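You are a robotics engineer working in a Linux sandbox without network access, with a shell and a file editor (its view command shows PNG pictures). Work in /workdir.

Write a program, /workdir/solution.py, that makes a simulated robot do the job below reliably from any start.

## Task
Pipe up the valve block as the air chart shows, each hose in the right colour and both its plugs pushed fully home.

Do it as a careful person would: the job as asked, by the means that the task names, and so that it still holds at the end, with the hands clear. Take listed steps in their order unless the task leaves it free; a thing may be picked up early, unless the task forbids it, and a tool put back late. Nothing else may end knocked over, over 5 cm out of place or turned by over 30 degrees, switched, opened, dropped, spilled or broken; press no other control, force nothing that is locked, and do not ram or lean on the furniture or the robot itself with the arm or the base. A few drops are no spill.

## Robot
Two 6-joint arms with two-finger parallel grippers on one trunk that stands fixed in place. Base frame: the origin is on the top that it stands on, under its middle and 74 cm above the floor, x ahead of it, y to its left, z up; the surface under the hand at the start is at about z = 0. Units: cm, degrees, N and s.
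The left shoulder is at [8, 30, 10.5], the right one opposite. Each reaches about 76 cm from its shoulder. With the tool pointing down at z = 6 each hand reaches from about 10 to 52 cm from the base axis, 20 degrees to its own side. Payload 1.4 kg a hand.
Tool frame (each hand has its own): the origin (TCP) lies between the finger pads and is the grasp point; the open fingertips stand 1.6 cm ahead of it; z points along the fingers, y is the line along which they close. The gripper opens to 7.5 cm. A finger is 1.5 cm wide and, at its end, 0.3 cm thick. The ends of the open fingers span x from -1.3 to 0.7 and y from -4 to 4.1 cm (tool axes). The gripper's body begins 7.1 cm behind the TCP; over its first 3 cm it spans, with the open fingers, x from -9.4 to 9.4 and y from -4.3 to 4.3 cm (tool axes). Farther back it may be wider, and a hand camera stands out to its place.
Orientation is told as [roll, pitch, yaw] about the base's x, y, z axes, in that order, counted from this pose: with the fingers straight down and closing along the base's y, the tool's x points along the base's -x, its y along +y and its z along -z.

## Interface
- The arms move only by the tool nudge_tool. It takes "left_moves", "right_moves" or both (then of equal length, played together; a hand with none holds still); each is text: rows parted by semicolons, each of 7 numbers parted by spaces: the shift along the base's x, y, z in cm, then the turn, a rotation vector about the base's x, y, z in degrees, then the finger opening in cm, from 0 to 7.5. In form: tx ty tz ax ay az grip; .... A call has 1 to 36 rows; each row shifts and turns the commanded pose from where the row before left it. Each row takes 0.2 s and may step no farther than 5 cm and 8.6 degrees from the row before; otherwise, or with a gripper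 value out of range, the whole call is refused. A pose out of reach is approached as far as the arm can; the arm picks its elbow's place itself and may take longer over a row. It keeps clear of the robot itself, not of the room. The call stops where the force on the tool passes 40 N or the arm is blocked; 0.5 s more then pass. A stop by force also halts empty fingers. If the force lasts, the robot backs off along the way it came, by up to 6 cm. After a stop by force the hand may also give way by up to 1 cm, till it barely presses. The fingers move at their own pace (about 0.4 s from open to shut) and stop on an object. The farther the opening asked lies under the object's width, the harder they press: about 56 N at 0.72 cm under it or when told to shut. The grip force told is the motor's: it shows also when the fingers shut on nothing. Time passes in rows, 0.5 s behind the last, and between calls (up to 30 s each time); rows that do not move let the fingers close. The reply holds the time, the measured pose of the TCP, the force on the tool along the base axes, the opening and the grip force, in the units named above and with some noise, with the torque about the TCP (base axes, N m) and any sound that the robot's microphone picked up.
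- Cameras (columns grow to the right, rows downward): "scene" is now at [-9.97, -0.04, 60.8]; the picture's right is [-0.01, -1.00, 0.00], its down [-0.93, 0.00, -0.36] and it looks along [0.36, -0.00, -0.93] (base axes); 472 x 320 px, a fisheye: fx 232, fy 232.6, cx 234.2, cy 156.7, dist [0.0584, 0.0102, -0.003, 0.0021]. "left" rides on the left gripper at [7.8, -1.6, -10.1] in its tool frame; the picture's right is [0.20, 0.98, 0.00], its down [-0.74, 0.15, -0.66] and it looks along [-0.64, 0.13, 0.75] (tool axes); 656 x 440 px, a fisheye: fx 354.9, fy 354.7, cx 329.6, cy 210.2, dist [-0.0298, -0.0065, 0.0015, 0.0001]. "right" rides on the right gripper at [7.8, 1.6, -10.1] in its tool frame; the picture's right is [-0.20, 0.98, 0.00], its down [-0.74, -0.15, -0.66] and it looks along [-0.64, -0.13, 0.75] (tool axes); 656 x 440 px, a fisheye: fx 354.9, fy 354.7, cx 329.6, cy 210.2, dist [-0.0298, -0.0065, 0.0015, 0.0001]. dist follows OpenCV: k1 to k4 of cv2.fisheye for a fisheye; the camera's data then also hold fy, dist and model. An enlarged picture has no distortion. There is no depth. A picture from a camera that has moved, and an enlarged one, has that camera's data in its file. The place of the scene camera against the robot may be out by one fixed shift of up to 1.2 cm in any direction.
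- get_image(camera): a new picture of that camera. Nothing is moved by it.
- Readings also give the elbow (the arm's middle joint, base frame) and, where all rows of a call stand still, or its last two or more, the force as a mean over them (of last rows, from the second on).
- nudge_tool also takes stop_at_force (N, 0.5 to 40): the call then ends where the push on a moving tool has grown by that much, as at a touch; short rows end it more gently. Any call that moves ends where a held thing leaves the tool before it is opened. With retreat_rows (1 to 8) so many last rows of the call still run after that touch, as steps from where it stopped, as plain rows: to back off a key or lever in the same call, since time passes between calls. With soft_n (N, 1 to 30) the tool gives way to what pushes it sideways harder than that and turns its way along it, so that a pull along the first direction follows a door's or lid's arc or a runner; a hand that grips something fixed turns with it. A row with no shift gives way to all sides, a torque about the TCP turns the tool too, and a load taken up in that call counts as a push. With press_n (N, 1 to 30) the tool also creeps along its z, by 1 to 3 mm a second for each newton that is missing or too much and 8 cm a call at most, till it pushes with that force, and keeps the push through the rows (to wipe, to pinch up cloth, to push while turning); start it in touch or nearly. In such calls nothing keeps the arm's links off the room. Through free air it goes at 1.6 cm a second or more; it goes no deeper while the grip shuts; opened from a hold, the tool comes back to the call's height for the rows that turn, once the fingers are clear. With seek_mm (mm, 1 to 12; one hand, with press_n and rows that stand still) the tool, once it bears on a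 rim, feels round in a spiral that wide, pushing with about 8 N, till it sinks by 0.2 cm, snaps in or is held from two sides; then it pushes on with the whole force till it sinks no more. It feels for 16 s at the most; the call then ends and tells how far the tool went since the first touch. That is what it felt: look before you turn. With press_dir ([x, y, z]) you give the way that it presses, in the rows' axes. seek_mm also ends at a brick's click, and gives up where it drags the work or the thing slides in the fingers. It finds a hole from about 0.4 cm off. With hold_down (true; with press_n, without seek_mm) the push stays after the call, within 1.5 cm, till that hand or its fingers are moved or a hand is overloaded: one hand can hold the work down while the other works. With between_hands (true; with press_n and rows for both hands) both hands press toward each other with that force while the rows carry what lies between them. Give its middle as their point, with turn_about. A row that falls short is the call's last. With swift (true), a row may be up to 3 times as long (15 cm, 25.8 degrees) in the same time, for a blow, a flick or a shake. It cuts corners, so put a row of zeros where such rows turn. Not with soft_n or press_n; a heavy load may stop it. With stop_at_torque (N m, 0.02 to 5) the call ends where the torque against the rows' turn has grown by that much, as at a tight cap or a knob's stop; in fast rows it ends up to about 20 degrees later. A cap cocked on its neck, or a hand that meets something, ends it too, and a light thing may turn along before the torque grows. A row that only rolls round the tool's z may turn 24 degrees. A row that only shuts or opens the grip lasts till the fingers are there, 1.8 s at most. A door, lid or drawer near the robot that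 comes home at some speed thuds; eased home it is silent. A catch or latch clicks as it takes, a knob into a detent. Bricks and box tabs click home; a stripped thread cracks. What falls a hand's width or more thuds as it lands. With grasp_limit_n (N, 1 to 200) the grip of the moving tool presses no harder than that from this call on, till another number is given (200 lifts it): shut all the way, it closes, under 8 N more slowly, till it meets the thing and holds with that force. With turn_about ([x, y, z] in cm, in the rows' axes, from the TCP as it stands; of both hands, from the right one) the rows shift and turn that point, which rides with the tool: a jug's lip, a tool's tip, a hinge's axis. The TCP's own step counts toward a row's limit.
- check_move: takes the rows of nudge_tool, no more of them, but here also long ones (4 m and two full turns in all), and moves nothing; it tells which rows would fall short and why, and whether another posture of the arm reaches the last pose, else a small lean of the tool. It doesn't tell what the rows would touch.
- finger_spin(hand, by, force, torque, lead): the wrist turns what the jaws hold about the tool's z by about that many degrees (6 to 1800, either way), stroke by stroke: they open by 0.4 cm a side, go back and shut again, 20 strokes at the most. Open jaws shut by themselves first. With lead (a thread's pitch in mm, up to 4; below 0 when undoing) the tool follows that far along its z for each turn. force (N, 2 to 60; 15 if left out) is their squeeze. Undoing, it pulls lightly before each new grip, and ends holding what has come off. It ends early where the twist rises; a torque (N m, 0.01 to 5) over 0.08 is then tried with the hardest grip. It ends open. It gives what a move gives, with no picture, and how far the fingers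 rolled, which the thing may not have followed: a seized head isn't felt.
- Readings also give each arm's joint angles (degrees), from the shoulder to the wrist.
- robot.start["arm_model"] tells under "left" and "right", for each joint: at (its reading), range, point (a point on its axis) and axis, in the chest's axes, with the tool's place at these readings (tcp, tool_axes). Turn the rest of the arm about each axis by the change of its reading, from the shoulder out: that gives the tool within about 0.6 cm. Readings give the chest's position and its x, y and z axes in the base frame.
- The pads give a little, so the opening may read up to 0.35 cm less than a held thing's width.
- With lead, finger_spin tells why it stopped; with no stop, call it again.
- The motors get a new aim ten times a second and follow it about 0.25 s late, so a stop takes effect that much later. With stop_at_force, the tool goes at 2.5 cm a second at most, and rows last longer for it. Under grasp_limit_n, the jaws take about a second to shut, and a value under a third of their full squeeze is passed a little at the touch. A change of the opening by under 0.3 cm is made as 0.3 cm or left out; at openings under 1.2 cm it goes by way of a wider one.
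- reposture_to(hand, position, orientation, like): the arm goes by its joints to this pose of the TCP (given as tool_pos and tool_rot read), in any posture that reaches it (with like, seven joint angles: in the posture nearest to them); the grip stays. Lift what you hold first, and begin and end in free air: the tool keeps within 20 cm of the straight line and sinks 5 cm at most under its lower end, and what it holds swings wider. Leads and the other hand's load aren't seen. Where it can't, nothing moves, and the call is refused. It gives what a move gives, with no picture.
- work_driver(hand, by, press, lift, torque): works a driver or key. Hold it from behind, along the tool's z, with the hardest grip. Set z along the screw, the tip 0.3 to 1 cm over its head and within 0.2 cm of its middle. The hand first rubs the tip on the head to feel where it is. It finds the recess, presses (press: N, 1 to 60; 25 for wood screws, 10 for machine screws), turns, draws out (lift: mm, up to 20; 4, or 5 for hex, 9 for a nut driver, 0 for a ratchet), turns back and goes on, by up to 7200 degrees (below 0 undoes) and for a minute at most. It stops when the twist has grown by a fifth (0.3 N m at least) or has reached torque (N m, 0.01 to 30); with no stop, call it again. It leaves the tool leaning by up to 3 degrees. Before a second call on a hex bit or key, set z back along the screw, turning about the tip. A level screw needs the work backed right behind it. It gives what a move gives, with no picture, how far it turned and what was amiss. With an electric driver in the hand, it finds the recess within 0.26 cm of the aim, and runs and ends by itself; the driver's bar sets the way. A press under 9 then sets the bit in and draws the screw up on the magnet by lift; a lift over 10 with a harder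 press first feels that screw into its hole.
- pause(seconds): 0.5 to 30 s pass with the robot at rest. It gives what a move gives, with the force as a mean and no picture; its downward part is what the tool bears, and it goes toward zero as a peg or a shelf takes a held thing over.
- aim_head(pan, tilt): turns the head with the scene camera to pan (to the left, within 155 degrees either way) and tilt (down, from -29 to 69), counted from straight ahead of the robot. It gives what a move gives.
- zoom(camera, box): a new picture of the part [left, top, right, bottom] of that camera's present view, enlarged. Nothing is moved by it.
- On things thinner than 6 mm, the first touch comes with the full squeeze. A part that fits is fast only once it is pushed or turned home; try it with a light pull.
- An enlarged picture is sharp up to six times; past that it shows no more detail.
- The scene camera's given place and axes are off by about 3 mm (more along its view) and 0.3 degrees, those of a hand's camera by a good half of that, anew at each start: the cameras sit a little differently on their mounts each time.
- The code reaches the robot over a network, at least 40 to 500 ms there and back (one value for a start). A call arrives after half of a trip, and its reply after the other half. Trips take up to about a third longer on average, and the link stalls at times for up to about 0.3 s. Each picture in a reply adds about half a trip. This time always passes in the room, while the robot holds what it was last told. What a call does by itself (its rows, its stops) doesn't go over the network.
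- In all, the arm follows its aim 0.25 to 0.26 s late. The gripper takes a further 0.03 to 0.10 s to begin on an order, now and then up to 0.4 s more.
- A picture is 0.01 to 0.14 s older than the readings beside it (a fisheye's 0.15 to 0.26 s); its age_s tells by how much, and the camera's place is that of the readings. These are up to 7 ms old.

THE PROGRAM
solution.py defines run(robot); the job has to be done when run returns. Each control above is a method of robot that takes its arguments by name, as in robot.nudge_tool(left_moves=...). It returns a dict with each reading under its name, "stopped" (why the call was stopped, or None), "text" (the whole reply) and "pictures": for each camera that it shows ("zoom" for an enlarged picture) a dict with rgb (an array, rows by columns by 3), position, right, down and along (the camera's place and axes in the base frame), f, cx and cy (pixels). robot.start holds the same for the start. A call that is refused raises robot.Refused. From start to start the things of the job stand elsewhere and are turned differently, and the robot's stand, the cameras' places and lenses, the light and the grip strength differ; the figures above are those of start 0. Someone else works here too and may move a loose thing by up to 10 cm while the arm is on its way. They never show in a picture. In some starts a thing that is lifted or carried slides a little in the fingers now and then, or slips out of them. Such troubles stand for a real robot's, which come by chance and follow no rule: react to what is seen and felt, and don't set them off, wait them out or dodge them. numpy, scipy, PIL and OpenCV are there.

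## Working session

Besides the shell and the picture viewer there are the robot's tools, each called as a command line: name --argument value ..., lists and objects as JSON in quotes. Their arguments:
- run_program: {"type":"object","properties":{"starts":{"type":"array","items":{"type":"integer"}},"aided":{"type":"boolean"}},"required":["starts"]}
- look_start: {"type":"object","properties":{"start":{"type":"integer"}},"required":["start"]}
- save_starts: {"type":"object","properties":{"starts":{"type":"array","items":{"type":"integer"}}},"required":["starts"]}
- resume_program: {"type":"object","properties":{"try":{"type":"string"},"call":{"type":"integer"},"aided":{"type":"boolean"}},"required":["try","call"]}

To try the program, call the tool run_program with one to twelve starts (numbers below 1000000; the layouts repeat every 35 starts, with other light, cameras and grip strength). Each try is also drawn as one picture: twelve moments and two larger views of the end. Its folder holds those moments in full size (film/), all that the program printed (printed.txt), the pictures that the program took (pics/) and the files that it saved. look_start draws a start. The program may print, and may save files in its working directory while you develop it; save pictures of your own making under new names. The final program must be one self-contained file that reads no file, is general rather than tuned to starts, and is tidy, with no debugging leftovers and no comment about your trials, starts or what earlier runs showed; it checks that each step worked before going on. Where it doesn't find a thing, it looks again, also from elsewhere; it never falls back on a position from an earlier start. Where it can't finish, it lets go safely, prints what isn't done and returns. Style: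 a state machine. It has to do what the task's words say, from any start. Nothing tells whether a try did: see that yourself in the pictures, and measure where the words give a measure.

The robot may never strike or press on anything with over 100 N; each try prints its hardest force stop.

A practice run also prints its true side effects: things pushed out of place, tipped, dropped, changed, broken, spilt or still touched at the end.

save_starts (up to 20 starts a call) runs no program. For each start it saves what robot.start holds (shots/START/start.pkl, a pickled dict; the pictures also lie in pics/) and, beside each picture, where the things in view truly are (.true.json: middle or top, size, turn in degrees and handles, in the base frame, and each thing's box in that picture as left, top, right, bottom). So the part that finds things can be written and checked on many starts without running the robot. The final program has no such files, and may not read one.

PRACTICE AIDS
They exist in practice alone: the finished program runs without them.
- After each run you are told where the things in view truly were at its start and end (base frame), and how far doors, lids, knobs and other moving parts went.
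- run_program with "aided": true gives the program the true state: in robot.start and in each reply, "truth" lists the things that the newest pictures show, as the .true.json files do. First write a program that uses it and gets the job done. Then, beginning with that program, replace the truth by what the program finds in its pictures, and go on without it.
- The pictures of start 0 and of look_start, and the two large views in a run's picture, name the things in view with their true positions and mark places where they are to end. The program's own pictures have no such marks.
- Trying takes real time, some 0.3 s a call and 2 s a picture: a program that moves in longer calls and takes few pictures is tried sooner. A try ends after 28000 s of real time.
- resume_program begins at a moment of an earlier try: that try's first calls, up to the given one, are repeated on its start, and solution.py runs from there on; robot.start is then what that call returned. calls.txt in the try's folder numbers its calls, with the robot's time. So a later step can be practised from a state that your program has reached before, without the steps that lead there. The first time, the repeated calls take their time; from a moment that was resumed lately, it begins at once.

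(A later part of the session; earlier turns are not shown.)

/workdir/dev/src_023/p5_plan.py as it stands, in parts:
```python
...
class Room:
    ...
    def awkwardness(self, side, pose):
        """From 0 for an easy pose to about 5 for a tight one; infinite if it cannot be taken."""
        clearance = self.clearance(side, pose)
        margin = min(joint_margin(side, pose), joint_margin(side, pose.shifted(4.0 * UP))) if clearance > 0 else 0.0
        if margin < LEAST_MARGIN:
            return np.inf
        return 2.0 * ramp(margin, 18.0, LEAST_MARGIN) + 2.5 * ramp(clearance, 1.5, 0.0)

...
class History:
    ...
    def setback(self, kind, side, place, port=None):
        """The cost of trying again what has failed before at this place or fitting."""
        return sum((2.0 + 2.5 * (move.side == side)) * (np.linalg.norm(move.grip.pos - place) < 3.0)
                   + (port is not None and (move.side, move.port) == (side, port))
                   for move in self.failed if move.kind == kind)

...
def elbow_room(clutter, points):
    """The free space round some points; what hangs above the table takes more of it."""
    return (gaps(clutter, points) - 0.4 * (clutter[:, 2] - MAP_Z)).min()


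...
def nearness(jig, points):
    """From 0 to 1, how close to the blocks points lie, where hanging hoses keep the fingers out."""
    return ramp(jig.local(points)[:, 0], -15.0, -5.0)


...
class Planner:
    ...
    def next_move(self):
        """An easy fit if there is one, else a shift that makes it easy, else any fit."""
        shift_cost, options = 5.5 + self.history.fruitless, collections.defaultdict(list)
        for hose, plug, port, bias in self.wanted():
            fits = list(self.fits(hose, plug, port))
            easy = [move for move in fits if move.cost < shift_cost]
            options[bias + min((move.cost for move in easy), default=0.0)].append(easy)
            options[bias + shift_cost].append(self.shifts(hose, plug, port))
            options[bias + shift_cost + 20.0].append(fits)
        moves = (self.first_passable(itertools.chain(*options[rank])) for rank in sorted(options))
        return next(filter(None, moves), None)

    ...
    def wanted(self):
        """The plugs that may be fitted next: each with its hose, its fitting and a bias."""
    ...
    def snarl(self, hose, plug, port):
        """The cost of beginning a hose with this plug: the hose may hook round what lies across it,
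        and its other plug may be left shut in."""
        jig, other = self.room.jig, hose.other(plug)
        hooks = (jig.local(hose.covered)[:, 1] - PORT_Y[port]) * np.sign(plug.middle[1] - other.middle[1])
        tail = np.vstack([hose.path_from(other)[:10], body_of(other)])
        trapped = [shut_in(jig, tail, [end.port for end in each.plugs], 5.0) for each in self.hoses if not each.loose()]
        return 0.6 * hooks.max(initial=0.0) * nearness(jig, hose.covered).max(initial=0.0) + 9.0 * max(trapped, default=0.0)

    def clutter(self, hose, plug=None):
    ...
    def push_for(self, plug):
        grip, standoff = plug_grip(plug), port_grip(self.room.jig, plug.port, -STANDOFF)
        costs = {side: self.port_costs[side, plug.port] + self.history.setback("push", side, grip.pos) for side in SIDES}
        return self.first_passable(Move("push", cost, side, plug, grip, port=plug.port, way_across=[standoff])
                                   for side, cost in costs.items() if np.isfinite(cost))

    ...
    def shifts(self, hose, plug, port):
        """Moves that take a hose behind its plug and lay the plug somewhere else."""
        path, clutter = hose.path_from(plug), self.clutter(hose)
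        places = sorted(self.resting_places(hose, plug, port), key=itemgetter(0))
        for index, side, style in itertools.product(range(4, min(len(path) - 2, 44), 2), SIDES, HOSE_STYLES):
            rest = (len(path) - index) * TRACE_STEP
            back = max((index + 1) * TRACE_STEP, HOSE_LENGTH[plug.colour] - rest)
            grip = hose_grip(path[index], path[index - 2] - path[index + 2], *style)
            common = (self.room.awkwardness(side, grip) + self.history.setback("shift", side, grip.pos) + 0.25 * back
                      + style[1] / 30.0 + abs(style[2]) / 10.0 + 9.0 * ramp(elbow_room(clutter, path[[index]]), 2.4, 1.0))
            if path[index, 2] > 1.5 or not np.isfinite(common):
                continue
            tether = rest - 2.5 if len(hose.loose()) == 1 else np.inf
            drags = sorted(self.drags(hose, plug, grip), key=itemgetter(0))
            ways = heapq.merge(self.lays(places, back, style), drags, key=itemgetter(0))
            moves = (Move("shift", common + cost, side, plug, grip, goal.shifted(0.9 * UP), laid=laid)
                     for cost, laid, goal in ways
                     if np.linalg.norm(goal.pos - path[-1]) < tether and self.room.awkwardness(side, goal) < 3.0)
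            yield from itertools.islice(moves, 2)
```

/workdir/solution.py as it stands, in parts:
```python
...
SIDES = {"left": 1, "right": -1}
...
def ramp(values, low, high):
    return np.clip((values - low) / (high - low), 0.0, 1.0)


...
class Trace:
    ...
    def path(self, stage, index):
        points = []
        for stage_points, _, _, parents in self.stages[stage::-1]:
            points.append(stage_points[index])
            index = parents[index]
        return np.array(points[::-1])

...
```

```bash
cd /workdir/dev; cat w6.py; cat src/p7_job.py
```

```text
"""for all shift moves in logs: shift cost, best fit cost at that time"""
from s5 import *
import re
def one(name):
    r=Run(name); out=[]; L=open(r.dir+'/log.txt').read().split('\n'); k=-1; moves=[]
    for l in L:
        if 'STATE survey' in l: k+=1
        m=re.search(r'MOVE (\w+) (\S+) (\w+) (\w+) \[(.*?)\].* port (\w+)',l)
        if m: moves.append([k,m[1],float(m[2]),m[4],np.array(m[5].split(),float),''])
        if 'SNAG' in l and moves: moves[-1][5]='!'
    for n,(k,kind,cost,col,mid,sn) in enumerate(moves):
        if kind!='shift' or cost<9 or k>=len(r.surveys): continue
        v=r.surveys[k]; jig=Pose(*v['jig']); H=[Hose([Plug(*p) for p in h['plugs']],h['path'],1,np.zeros((0,3))) for h in v['hoses']]
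        P=[r.pic(i) for i in range(v['pic']-2,v['pic']+1)]; t=TableMap(P,np.array([22,2,0]),23,64)
        pl=Planner(Room(jig,t,[p.port for h in H for p in h.plugs if p.port is not None]),LINES,H,History())
        W=[w for w in pl.wanted() if np.linalg.norm(w[1].middle-mid)<0.1]
        if not W: continue
        hose,plug,port,b=min(W,key=lambda w:w[3])
        f=pl.first_passable(pl.fits(hose,plug,port))
        out.append('%s k%d %s(%.0f,%.0f,%.0f) p%d shift %.1f%s fit %s room %.1f | next %s'%(name,k,col[0],*mid[:2],bearing(plug.axis),port,cost,sn,'%.1f'%f.cost if f else None,elbow_room(pl.clutter(hose,plug),body_of(plug)),' '.join('%s%s%.0f%s'%(m[1][0],m[3][0],m[2],m[5]) for m in moves[n+1:n+4])))
    return out
if __name__=='__main__':
    import multiprocessing as mp
    names=sorted(d[14:] for g in sys.argv[1].split(',') for d in glob.glob('/workdir/runs/'+g))
    with mp.Pool(2) as pool:
        for o in pool.imap(one,names):
            if o: print('\n'.join(o),flush=True)


# ---------------------------------------------------------------- the job

HEAD_AIMS = [(0, 52), (10, 58), (-10, 58), (0, 46)]
TABLE_TILES = [(20.0, 62.0), (-22.0, 22.0), (-58.0, -20.0)]
JAW_VIEW = sheet(PAD, AHEAD, LEFT, 2.6, 2.6, 2.6)
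JAW_SHAPES = [[(x, sign * y, z) for x, z, outer in ((0.6, 1.6, 1.7), (0.6, -4.6, 3.8), (-9.4, -5.3, 3.8))
               for y in (1.5, outer)] for sign in (-1, 1)] + [
    list(itertools.product((-0.4, -9.4), (-4.3, 4.3), (-5.7, -8.0)))]
INSPECTION = np.array([-STANDOFF, 0.0, -1.15])
PROBES = np.array([0.025, 0.11]) + [(0, 0), (0, 0), (0.14, 0), (0, -0.15), (0, 0), (-0.14, 0), (0, 0.17)]
MOST_MOVES = 60
MOST_SNAGS = 6


def box_round(point, half):
    return point + np.array(list(itertools.product((-half, half), (-half, half), (-half / 2, half / 2))))


def nominal_hold(colour):
    """A well-taken plug in the tool's frame."""
    return plug_in_port(ORIGIN, 0, colour, 0.0).moved(port_grip(ORIGIN, 0, 0.0).inverse())


@dataclass
class Trip:
    """What is known during one move, from leaving the parking place to coming back."""
    move: Move
    pickup: Pose = None
    held: Plug = None
    drift: Pose = None
    misses: int = 0
    snags: int = 0


class Job:
    """The state machine. Each state does its step, checks it and returns the next state."""

    def __init__(self, robot):
        self.rig = Rig(robot)
        self.jig = self.lines = self.face_marks = self.chart_marks = self.head_aim = None
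        self.table = self.room = self.trip = None
        self.hoses, self.seated, self.free, self.home = [], [], set(), {}
        self.earlier = {colour: [] for colour in COLOURS}
        self.history = History()

    def run(self):
        state = self.unfold
        while state is not None:
            note("STATE", state.__name__)  # DEV
            self.rig.robot.tag = state.__name__  # DEV
            try:
                state = state()
            except Exception as snag:
                note("SNAG", snag, "" if isinstance(snag, Snag) else "BUG " + __import__("traceback").format_exc())  # DEV
                state = self.after_snag(snag)

    @property
    def side(self):
        return self.trip.move.side

    @property
    def hand(self):
        return self.rig.pose[self.side]

    def go(self, path, **options):
        self.rig.follow({self.side: path}, **options)

    # Looking and planning.

    def unfold(self):
        self.rig.follow({side: way_to_park(side, self.rig.pose[side]) for side in SIDES})
        return self.locate if self.head_aim is None else self.look_again

    def table_pictures(self):
        return [self.rig.head_picture(np.array([[x, y, 0.0] for x in (5.0, 44.0) for y in span]))
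                for span in TABLE_TILES]

    def face_pictures(self, jig):
        return [self.rig.head_picture(jig.place([[0.0, y + dy, z] for dy in (-11.5, 11.5) for z in (-2.0, 5.0)]))
                for y in (21.0, 0.0, -26.0)]

    def locate(self):
        rig = self.rig
        for aim in HEAD_AIMS:
            rig.aim_head(*aim)
            rough = find_jig_roughly(self.table_pictures())
            if rough is None:
                continue
            faces = self.face_pictures(rough)
            jig = refine_jig(faces, rough)
            if jig is None:
                continue
            chart = rig.head_picture(jig.place([CHART_FOOT + y * LEFT - height * CHART_DOWN
                                                for y in (-24.0, 24.0) for height in (-2.0, 31.0)]))
            self.lines = read_chart(chart, faces, jig)
            if self.lines:
                self.face_marks, self.chart_marks = face_landmarks(faces, jig), chart_landmarks(chart, jig)
                rig.head_shift = (PORT_Z - jig.pos[2]) * UP
                self.jig = jig.shifted(rig.head_shift)
                note("jig", self.jig.pos, bearing(jig.rot[:, 0]), rig.head_shift, self.lines)  # DEV
                self.head_aim = aim
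                return self.survey
        return self.give_up("the valve block or its chart could not be made out")

    def check_fittings(self):
        """Finds the plugs that sit in fittings. `home` holds the least depth at which each counts as home."""
        self.rig.aim_head(*self.head_aim)
        faces = self.face_pictures(self.jig)
        self.seated = []
        in_use = {port: line.colour for line in self.lines for port in line.ports if port not in self.free}
        for port, colour in in_use.items():
            picture = best_view(faces, self.jig.place(port_point(port)))
            depth = seated_depth(picture, self.jig, port, colour)
            note("port", port, depth, "bore", find_bore(picture, self.jig.inverse() @ picture.pose, port, 0.2)[1], "collar", seated_depth.debug, self.home.get(port, "-"))  # DEV
            if find_bore(picture, self.jig.inverse() @ picture.pose, port, 0.2)[1] > 0.73:
                self.free.add(port)
                self.home.pop(port, None)
            elif depth is not None:
                self.seated.append(plug_in_port(self.jig, port, colour, min(depth, HOME_DEPTH)))
                least = self.home.pop(port, np.inf)
                if depth >= least:
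                    self.home[port] = max(least, depth - 0.11)
            elif port in self.home:
                self.seated.append(plug_in_port(self.jig, port, colour, HOME_DEPTH))
        return self.survey if self.undone() else self.finish

    def undone(self):
        return [line for line in self.lines if any(port not in self.home for port in line.ports)]

    def survey(self):
        self.table = TableMap(self.table_pictures(), np.array([22.0, 2.0]), 23.0, 64.0)
        self.table.blank(self.rig.outline())
        self.hoses = map_hoses(self.table, self.jig, self.lines, self.seated, self.earlier)
        self.room = Room(self.jig, self.table, [plug.port for plug in self.seated])
        note_survey(self)  # DEV
        return self.plan

    def plan(self):
        self.history.moves += 1
        if self.history.moves > MOST_MOVES:
            return self.give_up("too many moves have failed")
        planner = Planner(self.room, self.lines, self.hoses, self.history)
        pushes = (planner.push_for(plug) for plug in self.seated if plug.port not in self.home)
        move = next(filter(None, pushes), None) or planner.next_move()
        self.history.fruitless += 1
        if move is None:
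            return self.look_again
        note("MOVE", move.kind, move.cost, move.side, move.plug.colour, move.plug.middle, bearing(move.plug.axis), "port", move.port, move.style, "grip", move.grip.pos, tool_angles(move.grip.rot), "goal", move.goal and move.goal.pos, "laid", move.laid and move.laid.middle)  # DEV
        self.trip = Trip(move)
        return self.approach

    def look_again(self):
        self.rig.aim_head(*HEAD_AIMS[self.history.moves % len(HEAD_AIMS)])
        return self.survey

    # Taking a plug or a hose.

    def approach(self):
        move = self.trip.move
        self.rig.grip[self.side] = OPENING
        self.go(joined(self.side, [self.hand, parking_poses(self.side)[0], move.way_in[0]]) + move.way_in[1:])
        return {"fit": self.take_plug, "shift": self.take_hose, "push": self.regrip}[move.kind]

    def table_offset(self, point):
        """How far from its place in the map the hand camera sees what lies round a point."""
        picture = self.rig.hand_picture(self.side)
        for shape in JAW_SHAPES:
            cv2.fillConvexPoly(picture.rgb, cv2.convexHull(np.int32(picture.pixels(self.hand.place(shape)))), 0)
        near = TableMap([picture], point, 7.0, 7.0)
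        note("offset", *self.table.offset_of(near, 3.5))  # DEV
        return self.table.offset_of(near, 3.5)

    def sight(self, guess, reach):
        picture = self.rig.hand_picture(self.side, self.hand.local(box_round(guess.middle, 4.0)))
        plug = sight_loose_plug(picture, guess, reach)
        note("sight", plug.middle, bearing(plug.axis), plug.axis[2], plug.score, "moved", plug.middle - guess.middle)  # DEV
        return plug

    def take_plug(self):
        move = self.trip.move
        offset, _ = self.table_offset(move.plug.at(PLUG_LENGTH))
        plug = self.sight(move.plug.moved(ORIGIN.shifted(offset)), 2.4)
        eye = self.rig.lens[self.side].pose.pos
        alike = [other for hose in self.hoses if hose.colour == plug.colour for other in hose.loose() if other.score]
        if max(alike, key=lambda other: unit(other.middle + offset - eye) @ unit(plug.middle - eye)) is not move.plug:
            raise Snag("another plug lies where this one should")
        if plug.score < 0.4 or np.linalg.norm(plug.middle - move.plug.middle) > 4.5:
            raise Snag("the plug is not where it was")
        for height in (2.2, 0.7, 0.7):
            hover = plug_grip(plug, *move.style).shifted(height * UP)
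            if height < 1.0 and np.linalg.norm(hover.pos - self.hand.pos) < 0.25:
                break
            self.go([hover], stride=1.0, stop_at_force=10)
            closer = self.sight(plug, 1.0)
            if closer.score < 0.25:
                raise Snag("the plug has gone out of sight")
            plug = closer if closer.score > 0.4 else plug
        self.rig.set_grip(self.side, 2.0)
        self.rig.feel(self.side, [plug_grip(plug, *move.style)], 0.15)
        note("at grip", self.hand.local(plug.at(GRIP_BACK)) - PAD)  # DEV
        self.rig.set_grip(self.side, 0.0)
        self.trip.pickup, self.trip.held = self.hand, nominal_hold(plug.colour)
        self.check_width()
        return self.carry

    def check_width(self):
        if not 0.95 < self.rig.width(self.side) < 1.55:
            raise Snag("the fingers do not hold a plug's body")

    def take_hose(self):
        """Straddles the hose and closes in two steps, each with the fingertips on the table."""
        move = self.trip.move
        offset, agreement = self.table_offset(move.grip.pos)
        if agreement < 0.48:
            raise Snag("the hose is not where it was")
        along = heading(tool_angles(move.grip.rot)[0])
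        offset -= 0.5 * (offset @ along) * along
        self.go([move.grip.shifted(offset + 2.8 * UP)], stride=1.5)
        for opening in (1.3, 0.0):
            self.rig.feel(self.side, [move.grip.shifted(offset - 1.0 * UP)], 0.25)
            self.rig.set_grip(self.side, opening)
        self.trip.pickup = self.hand
        if not 0.08 < self.rig.width(self.side) < 1.55:
            raise Snag("the fingers have missed the hose")
        return self.shift

    def shift(self):
        *path, goal = self.trip.move.way_across
        self.history.shifts.append(self.trip.move)
        self.lay_down(path, goal.shifted(self.trip.pickup.pos - self.trip.move.grip.pos))
        return self.release

    def lay_down(self, path, goal):
        self.go(path + [goal.shifted(1.5 * UP)], stride=2.0, stop_at_force=12)
        self.rig.feel(self.side, [goal], 0.25)

    # Fitting a plug.

    def carry(self):
        self.go(self.trip.move.way_across, stride=2.0, stop_at_force=12)
        return self.inspect

    def inspect(self):
        """Measures how the plug sits in the fingers, against the plain wall under the fitting."""
        trip = self.trip
        self.check_width()
        self.steer(self.locate_hand(), self.lined_up(INSPECTION))
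        picture = self.rig.hand_picture(self.side, JAW_VIEW)
        seen = sight_held_plug(picture, trip.held.moved(self.hand), self.hand.rot[:, 1], 5.0)
        held = seen.moved(self.hand.inverse())
        pitch, seat = turn_onto(nominal_hold(held.colour).axis, held.axis)[1], held.at(GRIP_BACK) - PAD
        note("held", seat, "along", seat @ held.axis, "pitch", pitch, held.score, collar_colour(picture, seen))  # DEV
        if held.score < 0.25 or collar_colour(picture, seen) != held.colour:
            raise Snag("the plug in the fingers is not the one that was meant")
        if not -9.0 < pitch < 11.0 or np.linalg.norm(seat) > 1.1 or seat @ held.axis < -0.8:
            raise Snag("the plug sits badly in the fingers")
        trip.held = held
        return self.align

    def locate_hand(self):
        """The hand's true pose in the jig's frame."""
        trip = self.trip
        picture = self.rig.hand_picture(self.side)
        known = [trip.drift @ picture.pose] if trip.drift else []
        for guesses in (known, camera_guesses(picture, self.jig.inverse() @ picture.pose, self.face_marks)):
            fits = [fit_camera(picture, guess, self.face_marks, self.chart_marks) for guess in guesses]
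            camera, support = max(fits, key=itemgetter(1), default=(None, 0))
            note("   support", [fit[1] for fit in fits])  # DEV
            if support >= 8:
                trip.drift = camera @ picture.pose.inverse()
                return trip.drift @ self.hand
        raise Snag("the hand camera cannot make out the fittings")

    def steer(self, tool, want, gain=1.0):
        """Moves the hand from its true pose in the jig's frame toward another."""
        want = tool.toward(want, gain)
        turn = self.jig.rot @ want.rot @ tool.rot.T @ self.jig.rot.T
        self.go([Pose(self.hand.pos + self.jig.rot @ (want.pos - tool.pos), turn @ self.hand.rot)], stride=0.6, rest=2)

    def tip_offset(self, tool):
        offset = tool.place(self.trip.held.at(0.0)) - port_point(self.trip.move.port)
        note("   tip", offset, "tilt", turn_onto(AHEAD, tool.rot @ self.trip.held.axis), "tool", tool_angles(tool.rot))  # DEV
        return offset

    def lined_up(self, tip):
        """The hand's pose that holds the plug square to its fitting with its tip at a given offset.
        The less the plug stands out, the more the fingers must lean to clear the block."""
        held, level = self.trip.held, tool_axes(0.0)
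        lean = tool_angles(spin(turn_onto(level @ held.axis, AHEAD)) @ level)[1]
        overhang = (held.at(GRIP_BACK) - PAD) @ held.axis
        rot = tool_axes(0.0, max(lean, np.interp(overhang, (-0.7, 0.0), (LEAN, LEAN - 6.0))))
        return Pose(port_point(self.trip.move.port) + tip - rot @ held.at(0.0), rot)

    def align(self):
        target = np.array([0.0, *PROBES[self.trip.misses]])
        tool = self.locate_hand()
        self.tip_offset(tool)  # DEV
        for gap, gain in [(2.0, 1.0), (1.0, 1.0), (0.5, 0.9)] + [(0.25, 0.7)] * 6:
            self.steer(tool, self.lined_up(target - gap * AHEAD), gain)
            tool = self.locate_hand()
            error = self.tip_offset(tool) - target
            if gap < 0.6 and error[0] > -0.55 and np.linalg.norm(error[1:]) < 0.09:
                break
        if np.linalg.norm(error[1:]) > 0.4 or error[0] < -1.0:
            raise Snag("the plug cannot be lined up with its fitting")
        return self.push

    def push(self):
        """Pushes ever harder until the plug snaps home, or turns out to have missed the bore."""
        trip = self.trip
        self.free.discard(trip.move.port)
        thrust = Thrust(self.rig, self.side, trip.held.at(0.0), self.jig.rot[:, 0])
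        try:
            if self.depth() < 0.0:
                thrust.bear(0.0, 0.2 - self.depth())
            firm = thrust.rise(3.0, 6.0, 9.0, 11.5)
            if firm and self.seen_depth() > 0.25:
                firm = thrust.rise(14.0, 16.0, 18.0, 20.0)
                if firm and not thrust.snapped and 0.7 < self.seen_depth() < 1.45:
                    firm = thrust.rise(22.0, 24.0, 26.0)
            if firm and thrust.snapped:
                thrust.bear(thrust.force + 1.0, 0.0)
        finally:
            thrust.relax()
        depth = self.seen_depth()
        note("RESULT", thrust.snapped, depth)  # DEV
        if depth > (1.1 if thrust.snapped else 1.35):
            self.home[trip.move.port] = 1.49 if trip.move.kind == "fit" else 1.3
            trip.move.plug.port = trip.move.port
            self.history.fruitless = 0
            dev_tug(self)  # DEV
            return self.release
        trip.misses += 4 if depth > 0.7 else 1
        if trip.misses >= len(PROBES):
            raise Snag("the plug does not go home")
        self.back_out()
        return self.inspect

    def seen_depth(self):
        return self.tip_offset(self.locate_hand())[0]

    def depth(self):
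        return (self.trip.drift @ self.hand).place(self.trip.held.at(0.0))[0]

    def back_out(self):
        """Draws the held plug straight back from its fitting."""
        if self.depth() > 0.3:
            thrust = Thrust(self.rig, self.side, self.trip.held.at(0.0), -self.jig.rot[:, 0])
            for force in (2.0, 4.0, 6.0, 8.0, 10.0, 12.0):
                if self.depth() > 0.0:
                    thrust.bear(force, 0.3)
            thrust.relax()
        self.go([self.hand.shifted(-max(STANDOFF + self.depth(), 0.0) * self.jig.rot[:, 0])], stride=0.7)

    def regrip(self):
        """Takes hold of a plug that sits in its fitting but is not home."""
        trip = self.trip
        plug = trip.move.plug.moved(self.jig.inverse())
        want = plug_grip(plug).shifted(-0.1 * AHEAD)
        for back in (3.0, 1.2, 0.0, 0.0):
            self.steer(self.locate_hand(), want.shifted(-back * want.rot[:, 2]))
        self.rig.set_grip(self.side, 0.0)
        trip.held = plug.moved(self.locate_hand().inverse())
        trip.pickup = port_grip(self.jig, trip.move.port, -STANDOFF).shifted((BODY_R + 0.3 - PORT_Z) * UP)
        self.check_width()
        return self.push

    def release(self):
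        self.rig.set_grip(self.side, OPENING)
        if self.trip.drift:
            self.rig.play({self.side: self.rig.steps(self.hand, [self.hand.shifted(-3.0 * self.hand.rot[:, 2])], 1.0)})
        return self.withdraw

    def withdraw(self):
        path = self.room.way_out(self.side, self.hand)
        self.go(path + joined(self.side, [path[-1]] + parking_poses(self.side)))
        self.trip = None
        return self.check_fittings

    # Mishaps and endings.

    def after_snag(self, snag):
        trip = self.trip
        if trip is None:
            self.history.moves += 5
            return self.give_up(snag) if self.history.moves > MOST_MOVES else self.unfold
        trip.snags += 1
        if trip.snags == 1:
            self.history.failed.append(trip.move)
        if trip.snags > MOST_SNAGS:
            return self.give_up(snag)
        holding = trip.pickup and self.rig.grip[self.side] == 0.0 and self.rig.width(self.side) > 0.08
        if holding and trip.snags < 3:
            return self.put_back if trip.snags == 1 else self.put_down
        return self.release

    def put_back(self):
        """Lays what the hand holds down where it was taken, by the way that it came."""
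        trip = self.trip
        if trip.drift:
            self.back_out()
        way = [trip.pickup] + trip.move.way_across
        nearest = int(np.argmin([np.linalg.norm(pose.pos - self.hand.pos) for pose in way]))
        if np.linalg.norm(self.hand.pos - trip.pickup.pos) > 1.5:
            self.lay_down(way[1:nearest][::-1], trip.pickup.shifted(0.2 * UP))
        return self.release

    def put_down(self):
        """Lowers what the hand holds where it is."""
        self.rig.feel(self.side, [self.hand.shifted((self.trip.pickup.pos - self.hand.pos) * UP)], 0.4)
        return self.release

    def finish(self):
        print("All hoses are fitted.")

    def give_up(self, reason):
        missing = ", ".join(f"{line.colour} hose" for line in self.undone()) if self.lines else "all hoses"
        print(f"Stopping, as {reason}. Not done: {missing}.")
        return self.let_go

    def let_go(self):
        for side in SIDES:
            if self.rig.grip[side] == 0.0:
                self.rig.set_grip(side, OPENING)


def run(robot):
    robot = Rec(robot)  # DEV
    try:  # DEV
        Job(robot).run()  # DEV
    finally:  # DEV
        robot.save()  # DEV
    return  # DEV
    Job(robot).run()
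```

```bash
cd /workdir/dev; cat src/p6_rig.py; cat build.sh; cat src/p0_head.py
```

```text
# ---------------------------------------------------------------- the robot

HARDEST_PUSH = 30.0


class Snag(Exception):
    """A step did not work out; the job backs off and plans again."""


class Rig:
    """The robot's controls in terms of poses."""

    def __init__(self, robot):
        self.robot = robot
        self.take(robot.start)
        self.grip = {side: 7.5 for side in SIDES}
        self.lens = {name: Picture(data) for name, data in robot.start["pictures"].items()}
        self.mount = {side: self.pose[side].inverse() @ self.lens[side].pose for side in SIDES}
        self.head_aim, self.head_shift = None, np.zeros(3)

    def take(self, reading):
        self.reading = reading
        self.pose = {side: Pose(np.array(reading[side + "_tool_pos"], float), Rotation.from_euler(
            "xyz", reading[side + "_tool_rot"], degrees=True).as_matrix() @ TOOL_DOWN) for side in SIDES}

    def width(self, side):
        return self.reading[side + "_grip_width"]

    def outline(self):
        """Balls that fill the lower parts of both arms."""
        balls = []
        for side, base in ARM_BASE.items():
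            shoulder = base + SHOULDER[1] * UP
            balls += [(middle, 3.6) for middle in np.linspace(base, shoulder, 6)]
            balls += [(middle, 2.9) for middle in np.linspace(shoulder, self.reading[side + "_elbow"], 14)]
        return balls

    def aim_head(self, pan, tilt):
        if self.head_aim == (pan, tilt):
            return
        self.head_aim = (pan, tilt)
        self.robot.aim_head(pan=pan, tilt=tilt)
        self.take(self.robot.pause(seconds=0.5))
        self.lens["scene"] = Picture(self.robot.get_image(camera="scene")["pictures"]["scene"])

    def hand_picture(self, side, around=None):
        """A picture from a hand camera, enlarged on points in the tool's frame if given."""
        if around is None:
            picture = self.lens[side] = Picture(self.robot.get_image(camera=side)["pictures"][side])
        else:
            picture = self.zoom(side, self.lens[side].pixels(around, self.mount[side]))
        self.pose[side] = picture.pose @ self.mount[side].inverse()
        return picture

    def head_picture(self, around):
        picture = self.zoom("scene", self.lens["scene"].pixels(around - self.head_shift))
        picture.pose = picture.pose.shifted(self.head_shift)
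        return picture

    def zoom(self, camera, pixels):
        lens = self.lens[camera]
        pixels = pixels.reshape(-1, 2)
        low = np.clip(pixels.min(axis=0), 0, lens.size - 20)
        high = np.clip(pixels.max(axis=0), low + 16, lens.size - 1)
        reply = self.robot.zoom(camera=camera, box=[int(v) for v in (*low, *high)])
        return Picture(reply["pictures"]["zoom"], lens.gains)

    @staticmethod
    def steps(last, path, stride):
        """Rows of shift and turn that lead from a pose through a list of others."""
        rows = []
        for pose in path:
            shift, turn = pose.pos - last.pos, spin_of(pose.rot @ last.rot.T)
            count = int(np.ceil(max(np.linalg.norm(shift) / stride, np.linalg.norm(turn) / 8.0, 0.5)))
            rows += [np.concatenate([shift, turn]) / count] * count
            last = pose
        return rows

    def play(self, rows, **options):
        """Plays rows for one or both hands; returns why the robot stopped, if it did."""
        length = max(len(r) for r in rows.values())
        for first in range(0, length, 36):
            for side, moves in rows.items():
                moves = (moves + [np.zeros(6)] * length)[first:min(first + 36, length)]
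                options[side + "_moves"] = "; ".join(
                    " ".join(f"{v:.3f}" for v in (*move, self.grip[side])) for move in moves)
            self.take(self.robot.nudge_tool(**options))
            if self.reading["stopped"] or "out of reach" in self.reading["text"]:
                return self.reading["stopped"] or "a pose is out of reach"
        return None

    def follow(self, paths, stride=4.0, rest=1, **options):
        """Leads hands through lists of poses; raises Snag if the move is cut short."""
        rows = {side: self.steps(self.pose[side], path, stride) + [np.zeros(6)] * rest for side, path in paths.items()}
        stopped = self.play(rows, **options)
        if stopped:
            raise Snag(stopped)
        for side, path in paths.items():
            error = path[-1].inverse() @ self.pose[side]
            if np.linalg.norm(error.pos) > 2.5 or np.linalg.norm(spin_of(error.rot)) > 8.0:
                raise Snag("the hand did not arrive")

    def feel(self, side, path, stride):
        """Leads a hand slowly through a list of poses until it touches something."""
        self.play({side: self.steps(self.pose[side], path, stride)}, stop_at_force=5)

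    def set_grip(self, side, opening):
        self.grip[side] = opening
        self.play({side: [np.zeros(6)] * 2})


class Thrust:
    """A straight push or pull on the held plug that allows for the give of the joints."""

    def __init__(self, rig, side, tip, direction):
        self.rig, self.side, self.tip, self.direction = rig, side, tip, direction
        self.start = self.aim = rig.pose[side]
        self.force = 0.0
        self.snapped = False

    def travel(self):
        return (self.rig.pose[self.side].place(self.tip) - self.start.place(self.tip)) @ self.direction

    def bear(self, force, lead):
        """Asks for `force`, a little ahead of where the tip is; False if it must not be raised further."""
        rig, side = self.rig, self.side
        pose = self.start.shifted((self.travel() + lead) * self.direction)
        aim = strained(side, pose, pose.place(self.tip), force * self.direction)
        stopped = rig.play({side: rig.steps(self.aim, [aim], 0.6) + [np.zeros(6)] * 2})
        self.snapped |= "snap" in rig.reading["text"]
        note("   bear", force, "travel", self.travel())  # DEV
        felt = -np.dot(rig.reading[side + "_contact_force"], self.direction)
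        lost = stopped or (force > 13.0 and felt < 4.0)
        self.aim, self.force = (rig.pose[side], 0.0) if lost else (aim, force)
        return not lost and felt < HARDEST_PUSH

    def rise(self, *forces):
        """Bears with each force in turn, until a snap is heard."""
        return all(self.bear(force, 0.1) for force in forces if not self.snapped)

    def relax(self):
        if self.force:
            self.bear(0.0, -0.015 * self.force)
#!/bin/bash
# build.sh dev | clean
cd /workdir
if [ "$1" = clean ]; then cat dev/src/p*.py | grep -v '# DEV$' | cat -s > /tmp/s.py; python dev/tidy.py /tmp/s.py > solution.py
else cat dev/src/p*.py dev/rec.py "${@:2}" > solution.py; fi
python -m py_compile solution.py && wc -l solution.py
"""Pipe up the valve block as the air chart shows.

The head camera finds the fittings, reads the chart and maps the hoses. Each plug is then
taken by its body, lined up with its fitting in the hand camera and pushed until it snaps home.
Lengths are in cm, angles in degrees, forces in N.
"""
import collections
import heapq
import itertools
from dataclasses import dataclass
from operator import itemgetter

import cv2
import numpy as np
from scipy import ndimage
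from scipy.optimize import least_squares, linear_sum_assignment
from scipy.spatial.transform import Rotation

AHEAD, LEFT, UP = np.eye(3)

# The robot.
SIDES = {"left": 1, "right": -1}
ARM_BASE = {"left": np.array([6.0, 30.0, 0.0]), "right": np.array([6.0, -30.0, 0.0])}
TOOL_DOWN = np.diag([-1.0, 1.0, -1.0])
JOINT_LIMITS = np.array([[-148, 173], [-88, 118], [2, 175], [-88, 88], [2, 178], [-118, 118]])
LEAST_ELBOW = 49.0
SHOULDER, UPPER_ARM, FOREARM, ELBOW_CRANK, WRIST_LINK = (2.0, 10.5), 26.4, 25.2, 13.75, 7.36
WRIST = np.array([-4.4, 0.0, -16.63])
JOINT_STIFFNESS = np.array([400.0, 400.0, 400.0, 13.0, 13.0, 13.0])
LEAN = 38.0
TRAVEL_Z = 19.0

# The jig, in its own frame: origin in the mouth of the middle fitting, x into the block.
PORT_Y = np.array([25.0, 18.0, 8.0, 4.0, 0.0, -4.0, -8.0, -18.0, -23.0, -33.5])
VALVE_PORTS = [2, 3, 4, 5, 6]
OTHER_PORTS = [0, 1, 7, 8, 9]
PORT_Z = 4.5
FACE_X = 0.835
BORE_R = 0.41
CHART_FOOT = np.array([19.75, 0.0, 7.0])
CHART_TILT = 17.9
CHART_ROWS = (20.95, 16.5, 12.0, 7.5, 3.05)

# The plug, measured back from its tip.
PLUG_LENGTH, BODY_FRONT, COLLAR_FRONT = 4.5, 1.6, 4.2
STEM_R, BODY_R, COLLAR_R = 0.3, 0.7, 0.63
COLOURS = ("blue", "orange", "white")
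HOSE_LENGTH = {"blue": 34.2, "orange": 34.2, "white": 45.5}
HOME_DEPTH = 1.58
```

```bash
cd /workdir/dev; python - <<'E'
p='src/p5_plan.py'; s=open(p).read()
old='''        """An easy fit if there is one, else a shift that makes it easy, else any fit."""
        shift_cost, options = 5.5 + self.history.fruitless, collections.defaultdict(list)
        for hose, plug, port, bias in self.wanted():
            fits = list(self.fits(hose, plug, port))
            easy = [move for move in fits if move.cost < shift_cost]
            options[bias + min((move.cost for move in easy), default=0.0)].append(easy)
            options[bias + shift_cost].append(self.shifts(hose, plug, port))
            options[bias + shift_cost + 20.0].append(fits)
'''
new='''        """An easy fit if there is one; else a shift that makes it easy, or a fair fit where shifting
        is much harder; else any fit."""
        shift_cost, options = 5.5 + self.history.fruitless, collections.defaultdict(list)
        for hose, plug, port, bias in self.wanted():
            fits = list(self.fits(hose, plug, port))
            easy = [move for move in fits if move.cost < shift_cost]
            fair = [replace(move, cost=move.cost + 6.0) for move in fits if move.cost < shift_cost + 3.0]
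            options[bias + min((move.cost for move in easy), default=0.0)].append(easy)
            options[bias + shift_cost] += [self.shifts(hose, plug, port), fair]
            options[bias + shift_cost + 20.0].append(fits)
'''
assert old in s
s=s.replace(old,new)
old='''        return 0.6 * hooks.max(initial=0.0) * nearness(jig, hose.covered).max(initial=0.0) + 9.0 * max(trapped, default=0.0)
'''
new='''        hooking = hooks.max(initial=0.0) * nearness(jig, hose.covered).max(initial=0.0)
        return 0.6 * hooking + 9.0 * max(trapped, default=0.0)
'''
assert old in s
s=s.replace(old,new)
open(p,'w').write(s)
p='src/p0_head.py'; s=open(p).read()
s=s.replace("from dataclasses import dataclass\n","from dataclasses import dataclass, replace\n")
open(p,'w').write(s)
p='src/p7_job.py'; s=open(p).read()
old='''        costs = {side: self.port_costs'''
E
grep -n "replace" src/*.py | head; cat tidy.py; ./build.sh clean; awk 'length>120{print FILENAME": "FNR": "length}' ../solution.py; cat replay.py
```

```text
src/p0_head.py:10:from dataclasses import dataclass, replace
src/p5_plan.py:274:            fair = [replace(move, cost=move.cost + 6.0) for move in fits if move.cost < shift_cost + 3.0]
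import ast,sys,re
lines=open(sys.argv[1]).read().split('\n'); tree=ast.parse('\n'.join(lines))
big=set()
for n in tree.body:
    if isinstance(n,(ast.FunctionDef,ast.ClassDef)):
        big.add(min([n.lineno]+[d.lineno for d in n.decorator_list])-1)
        k=n.end_lineno
        while k<len(lines) and not lines[k].strip(): k+=1
        big.add(k)
big|={k for k,l in enumerate(lines) if l.startswith('# ----')}
out=[]
for k,l in enumerate(lines):
    if k in big and l.strip():
        while out and not out[-1].strip(): out.pop()
        out+=['']*(1 if out[-1].startswith('# ----') else 2)
    out.append(l)
text='\n'.join(out).rstrip()+'\n'
print(text,end='')
words=re.findall(r'[A-Za-z_]\w*',text)
t=ast.parse(text); names=set()
for n in ast.walk(t):
    if isinstance(n,(ast.FunctionDef,ast.ClassDef)): names.add(n.name)
    if isinstance(n,ast.Name) and isinstance(n.ctx,ast.Store): names.add(n.id)
    if isinstance(n,ast.Attribute) and isinstance(n.ctx,ast.Store): names.add(n.attr)
    if isinstance(n,ast.alias): names.add(n.asname or n.name)
print('once only:',[n for n in names if words.count(n)<2],file=sys.stderr)
print('long:',[k+1 for k,l in enumerate(text.split('\n')) if len(l)>120],file=sys.stderr)
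1964 solution.py
../solution.py: 1353: 121
../solution.py: 1397: 122
"""replays the surveys of runs through the present map_hoses and planner"""
from lib import *
import re
LINES=[Line('white',(4,9)),Line('blue',(1,2)),Line('blue',(0,3)),Line('orange',(5,8)),Line('orange',(6,7))]
class FakeRig:
    outline=Rig.outline
def survey(r,k,earlier):
    v=r.surveys[k]; P=[r.pic(i) for i in range(v['pic']-2,v['pic']+1)]; t=TableMap(P,np.array([22,2,0]),23,64); jig=Pose(*v['jig'])
    f=FakeRig(); f.reading=r.pics[v['pic']]['read']; t.blank(f.outline())
    seated=[Plug(*p) for h in v['hoses'] for p in h['plugs'] if p[4] is not None]
    return t,P,jig,seated,map_hoses(t,jig,LINES,seated,earlier)
def truth(r,k):
    v=r.surveys[k]; T={}
    for p in r.pics[v['pic']-2:v['pic']+1]:
        for t in p['truth'] or []:
            if 'plug' in t['name']: T[tuple(t['centre'])]=t['name'].split()[0]
    return T
def one(name,plan=True):
    r=Run(name); earlier={c:[] for c in COLOURS}; out=[]
    for k in range(min(len(r.surveys),28)):
        t,P,jig,seated,H=survey(r,k,earlier); T=truth(r,k); msg=[]
        for h in H:
            if h.verdict<1 and h.loose(): msg.append('unsure-'+h.colour[0])
            for p in h.loose():
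                d=min([np.linalg.norm(np.array(c)[:2]-p.middle[:2]) for c,n in T.items() if n==p.colour and c[2]<4]+[99])
                if T and (d>2 or not p.score): msg.append('%s(%.0f,%.0f) s%.2f d%.1f'%(p.colour[0],*p.middle[:2],p.score,d))
        if len(H)<5: msg.append('only %d'%len(H))
        m=None
        if plan:
            t0=time.time(); m=Planner(Room(jig,t,[p.port for p in seated]),LINES,H,History()).next_move()
            m=('%s %.1f %s %s (%.0f,%.0f) %s %s %.1fs'%(m.kind,m.cost,m.side,m.plug.colour,*m.plug.middle[:2],m.port,m.style if m.kind=='fit' else '%s>%s %s'%(m.grip.pos[:2],m.goal.pos[:2],tool_angles(m.grip.rot).round()),time.time()-t0)) if m else 'NONE'
        out.append('%s %2d n%d %s   %s'%(name[4:],k,len(seated),m,' ; '.join(msg)))
    return out
if __name__=='__main__':
    import multiprocessing as mp
    names=sorted(d[14:] for d in glob.glob('/workdir/runs/'+sys.argv[1]))
    with mp.Pool(2) as pool:
        for o in pool.imap(one,names): print('\n'.join(o))once only: ['__matmul__']
long: [1353, 1397]
```

```bash
cd /workdir/dev; sed -n '1353p;1397p' ../solution.py; python - <<'E'
p='src/p5_plan.py'; s=open(p).read()
old='''        costs = {side: self.port_costs[side, plug.port] + self.history.setback("push", side, grip.pos) for side in SIDES}
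'''
new='''        costs = {side: self.port_costs[side, plug.port] + self.history.setback("push", side, grip.pos)
                 for side in SIDES}
'''
assert old in s
s=s.replace(old,new)
old='''            common = (self.room.awkwardness(side, grip) + self.history.setback("shift", side, grip.pos) + 0.25 * back
                      + style[1] / 30.0 + abs(style[2]) / 10.0 + 9.0 * ramp(elbow_room(clutter, path[[index]]), 2.4, 1.0))
'''
new='''            common = (self.room.awkwardness(side, grip) + self.history.setback("shift", side, grip.pos)
                      + 0.25 * back + style[1] / 30.0 + abs(style[2]) / 10.0
                      + 9.0 * ramp(elbow_room(clutter, path[[index]]), 2.4, 1.0))
'''
assert old in s
s=s.replace(old,new)
open(p,'w').write(s)
E
./build.sh dev; timeout 550 python replay.py '023_start225' | cut -c1-200; ./build.sh clean; grep -n -i -E "DEV|note\(|debug|start [0-9]|trial|run [0-9]" ../solution.py
```

```text
        costs = {side: self.port_costs[side, plug.port] + self.history.setback("push", side, grip.pos) for side in SIDES}
                      + style[1] / 30.0 + abs(style[2]) / 10.0 + 9.0 * ramp(elbow_room(clutter, path[[index]]), 2.4, 1.0))
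2043 solution.py
start225  0 n0 fit 1.2 left blue (32,38) 1 (-15, 0) 0.2s   
start225  1 n1 shift 5.5 left blue (36,-6) None [30.72 -2.11]>[22.66  5.35] [-36.  36.   0.] 1.1s   
start225  2 n1 fit 3.1 left blue (20,-4) 2 (0, 0) 0.1s   
start225  3 n2 fit 0.0 left blue (13,-6) 3 (0, 0) 0.2s   
start225  4 n3 fit 1.2 left blue (22,32) 0 (-15, 0) 0.2s   
start225  5 n4 fit 1.1 left white (28,30) 4 (-15, 0) 0.1s   
start225  6 n5 fit 2.1 right white (32,-22) 9 (15, 0) 0.1s   
start225  7 n6 fit 0.0 right orange (18,6) 5 (0, 0) 0.2s   
start225  8 n7 shift 13.3 right orange (19,-34) None [ 20.21 -25.43]>[ 24.02 -22.76] [78.  8.  0.] 1.1s   
start225  9 n7 shift 17.0 right orange (26,-31) None [ 24.37 -26.84]>[11.15 12.18] [-66.   8.   0.] 1.4s   
start225 10 n7 fit 4.2 right orange (6,14) 8 (0, 0) 0.1s   o(5,3) s0.00 d1.1
start225 11 n8 shift 13.2 left orange (34,5) None [30.71 -0.36]>[12.54  6.33] [-91.   8.   0.] 1.6s   unsure-o
start225 12 n8 fit 1.0 right orange (13,13) 6 (0, 14) 0.0s   o(26,-15) s0.36 d5.5
start225 13 n8 fit 1.0 right orange (13,13) 6 (0, 14) 0.0s   o(26,-15) s0.35 d5.5
start225 14 n9 shift 15.4 left orange (34,-26) None [ 30.38 -19.26]>[ 23.19 -22.01] [-38.  36.   0.] 0.6s   
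start225 15 n9 shift 11.0 right orange (35,-24) None [ 27.66 -21.02]>[ 24.01 -26.76] [121.   8.   0.] 0.8s   
start225 16 n9 shift 11.3 right orange (36,-22) None [ 28.28 -21.07]>[ 24.01 -26.76] [127.   8.   0.] 0.8s   
start225 17 n9 shift 11.0 right orange (36,-22) None [ 28.15 -20.84]>[ 23.97 -26.52] [-48.  22.   0.] 0.8s   
start225 18 n9 shift 8.9 right orange (36,-24) None [ 27.85 -20.85]>[ 23.8  -25.58] [126.   8.   0.] 0.8s   
start225 19 n9 shift 11.6 right orange (34,-30) None [ 29.06 -29.91]>[ 24.52 -29.69] [-14.  36.   0.] 0.9s   
start225 20 n9 shift 10.4 right orange (34,-31) None [ 27.08 -26.77]>[ 24.36 -25.61] [-72.   8.   0.] 0.8s   
start225 21 n9 shift 2.6 right orange (32,-32) None [ 25.66 -27.67]>[ 24.36 -25.61] [-80.   8.   0.] 0.8s   
start225 22 n9 shift 2.6 right orange (32,-32) None [ 25.66 -27.64]>[ 24.36 -25.61] [-80.   8.   0.] 0.8s   
start225 23 n9 fit 5.1 right orange (20,5) 7 (0, 14) 0.0s   
1966 solution.py
659:                trials = self.random.multivariate_normal(mean, spread, 160)
660:                scores = self.contrasts(layers, *self.straddle(*poses(trials), gap)).mean(axis=1)
661:                elite = trials[np.argsort(anchor * trials[:, 2] ** 2 - scores)[:20]]once only: ['__matmul__']
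long: []
```

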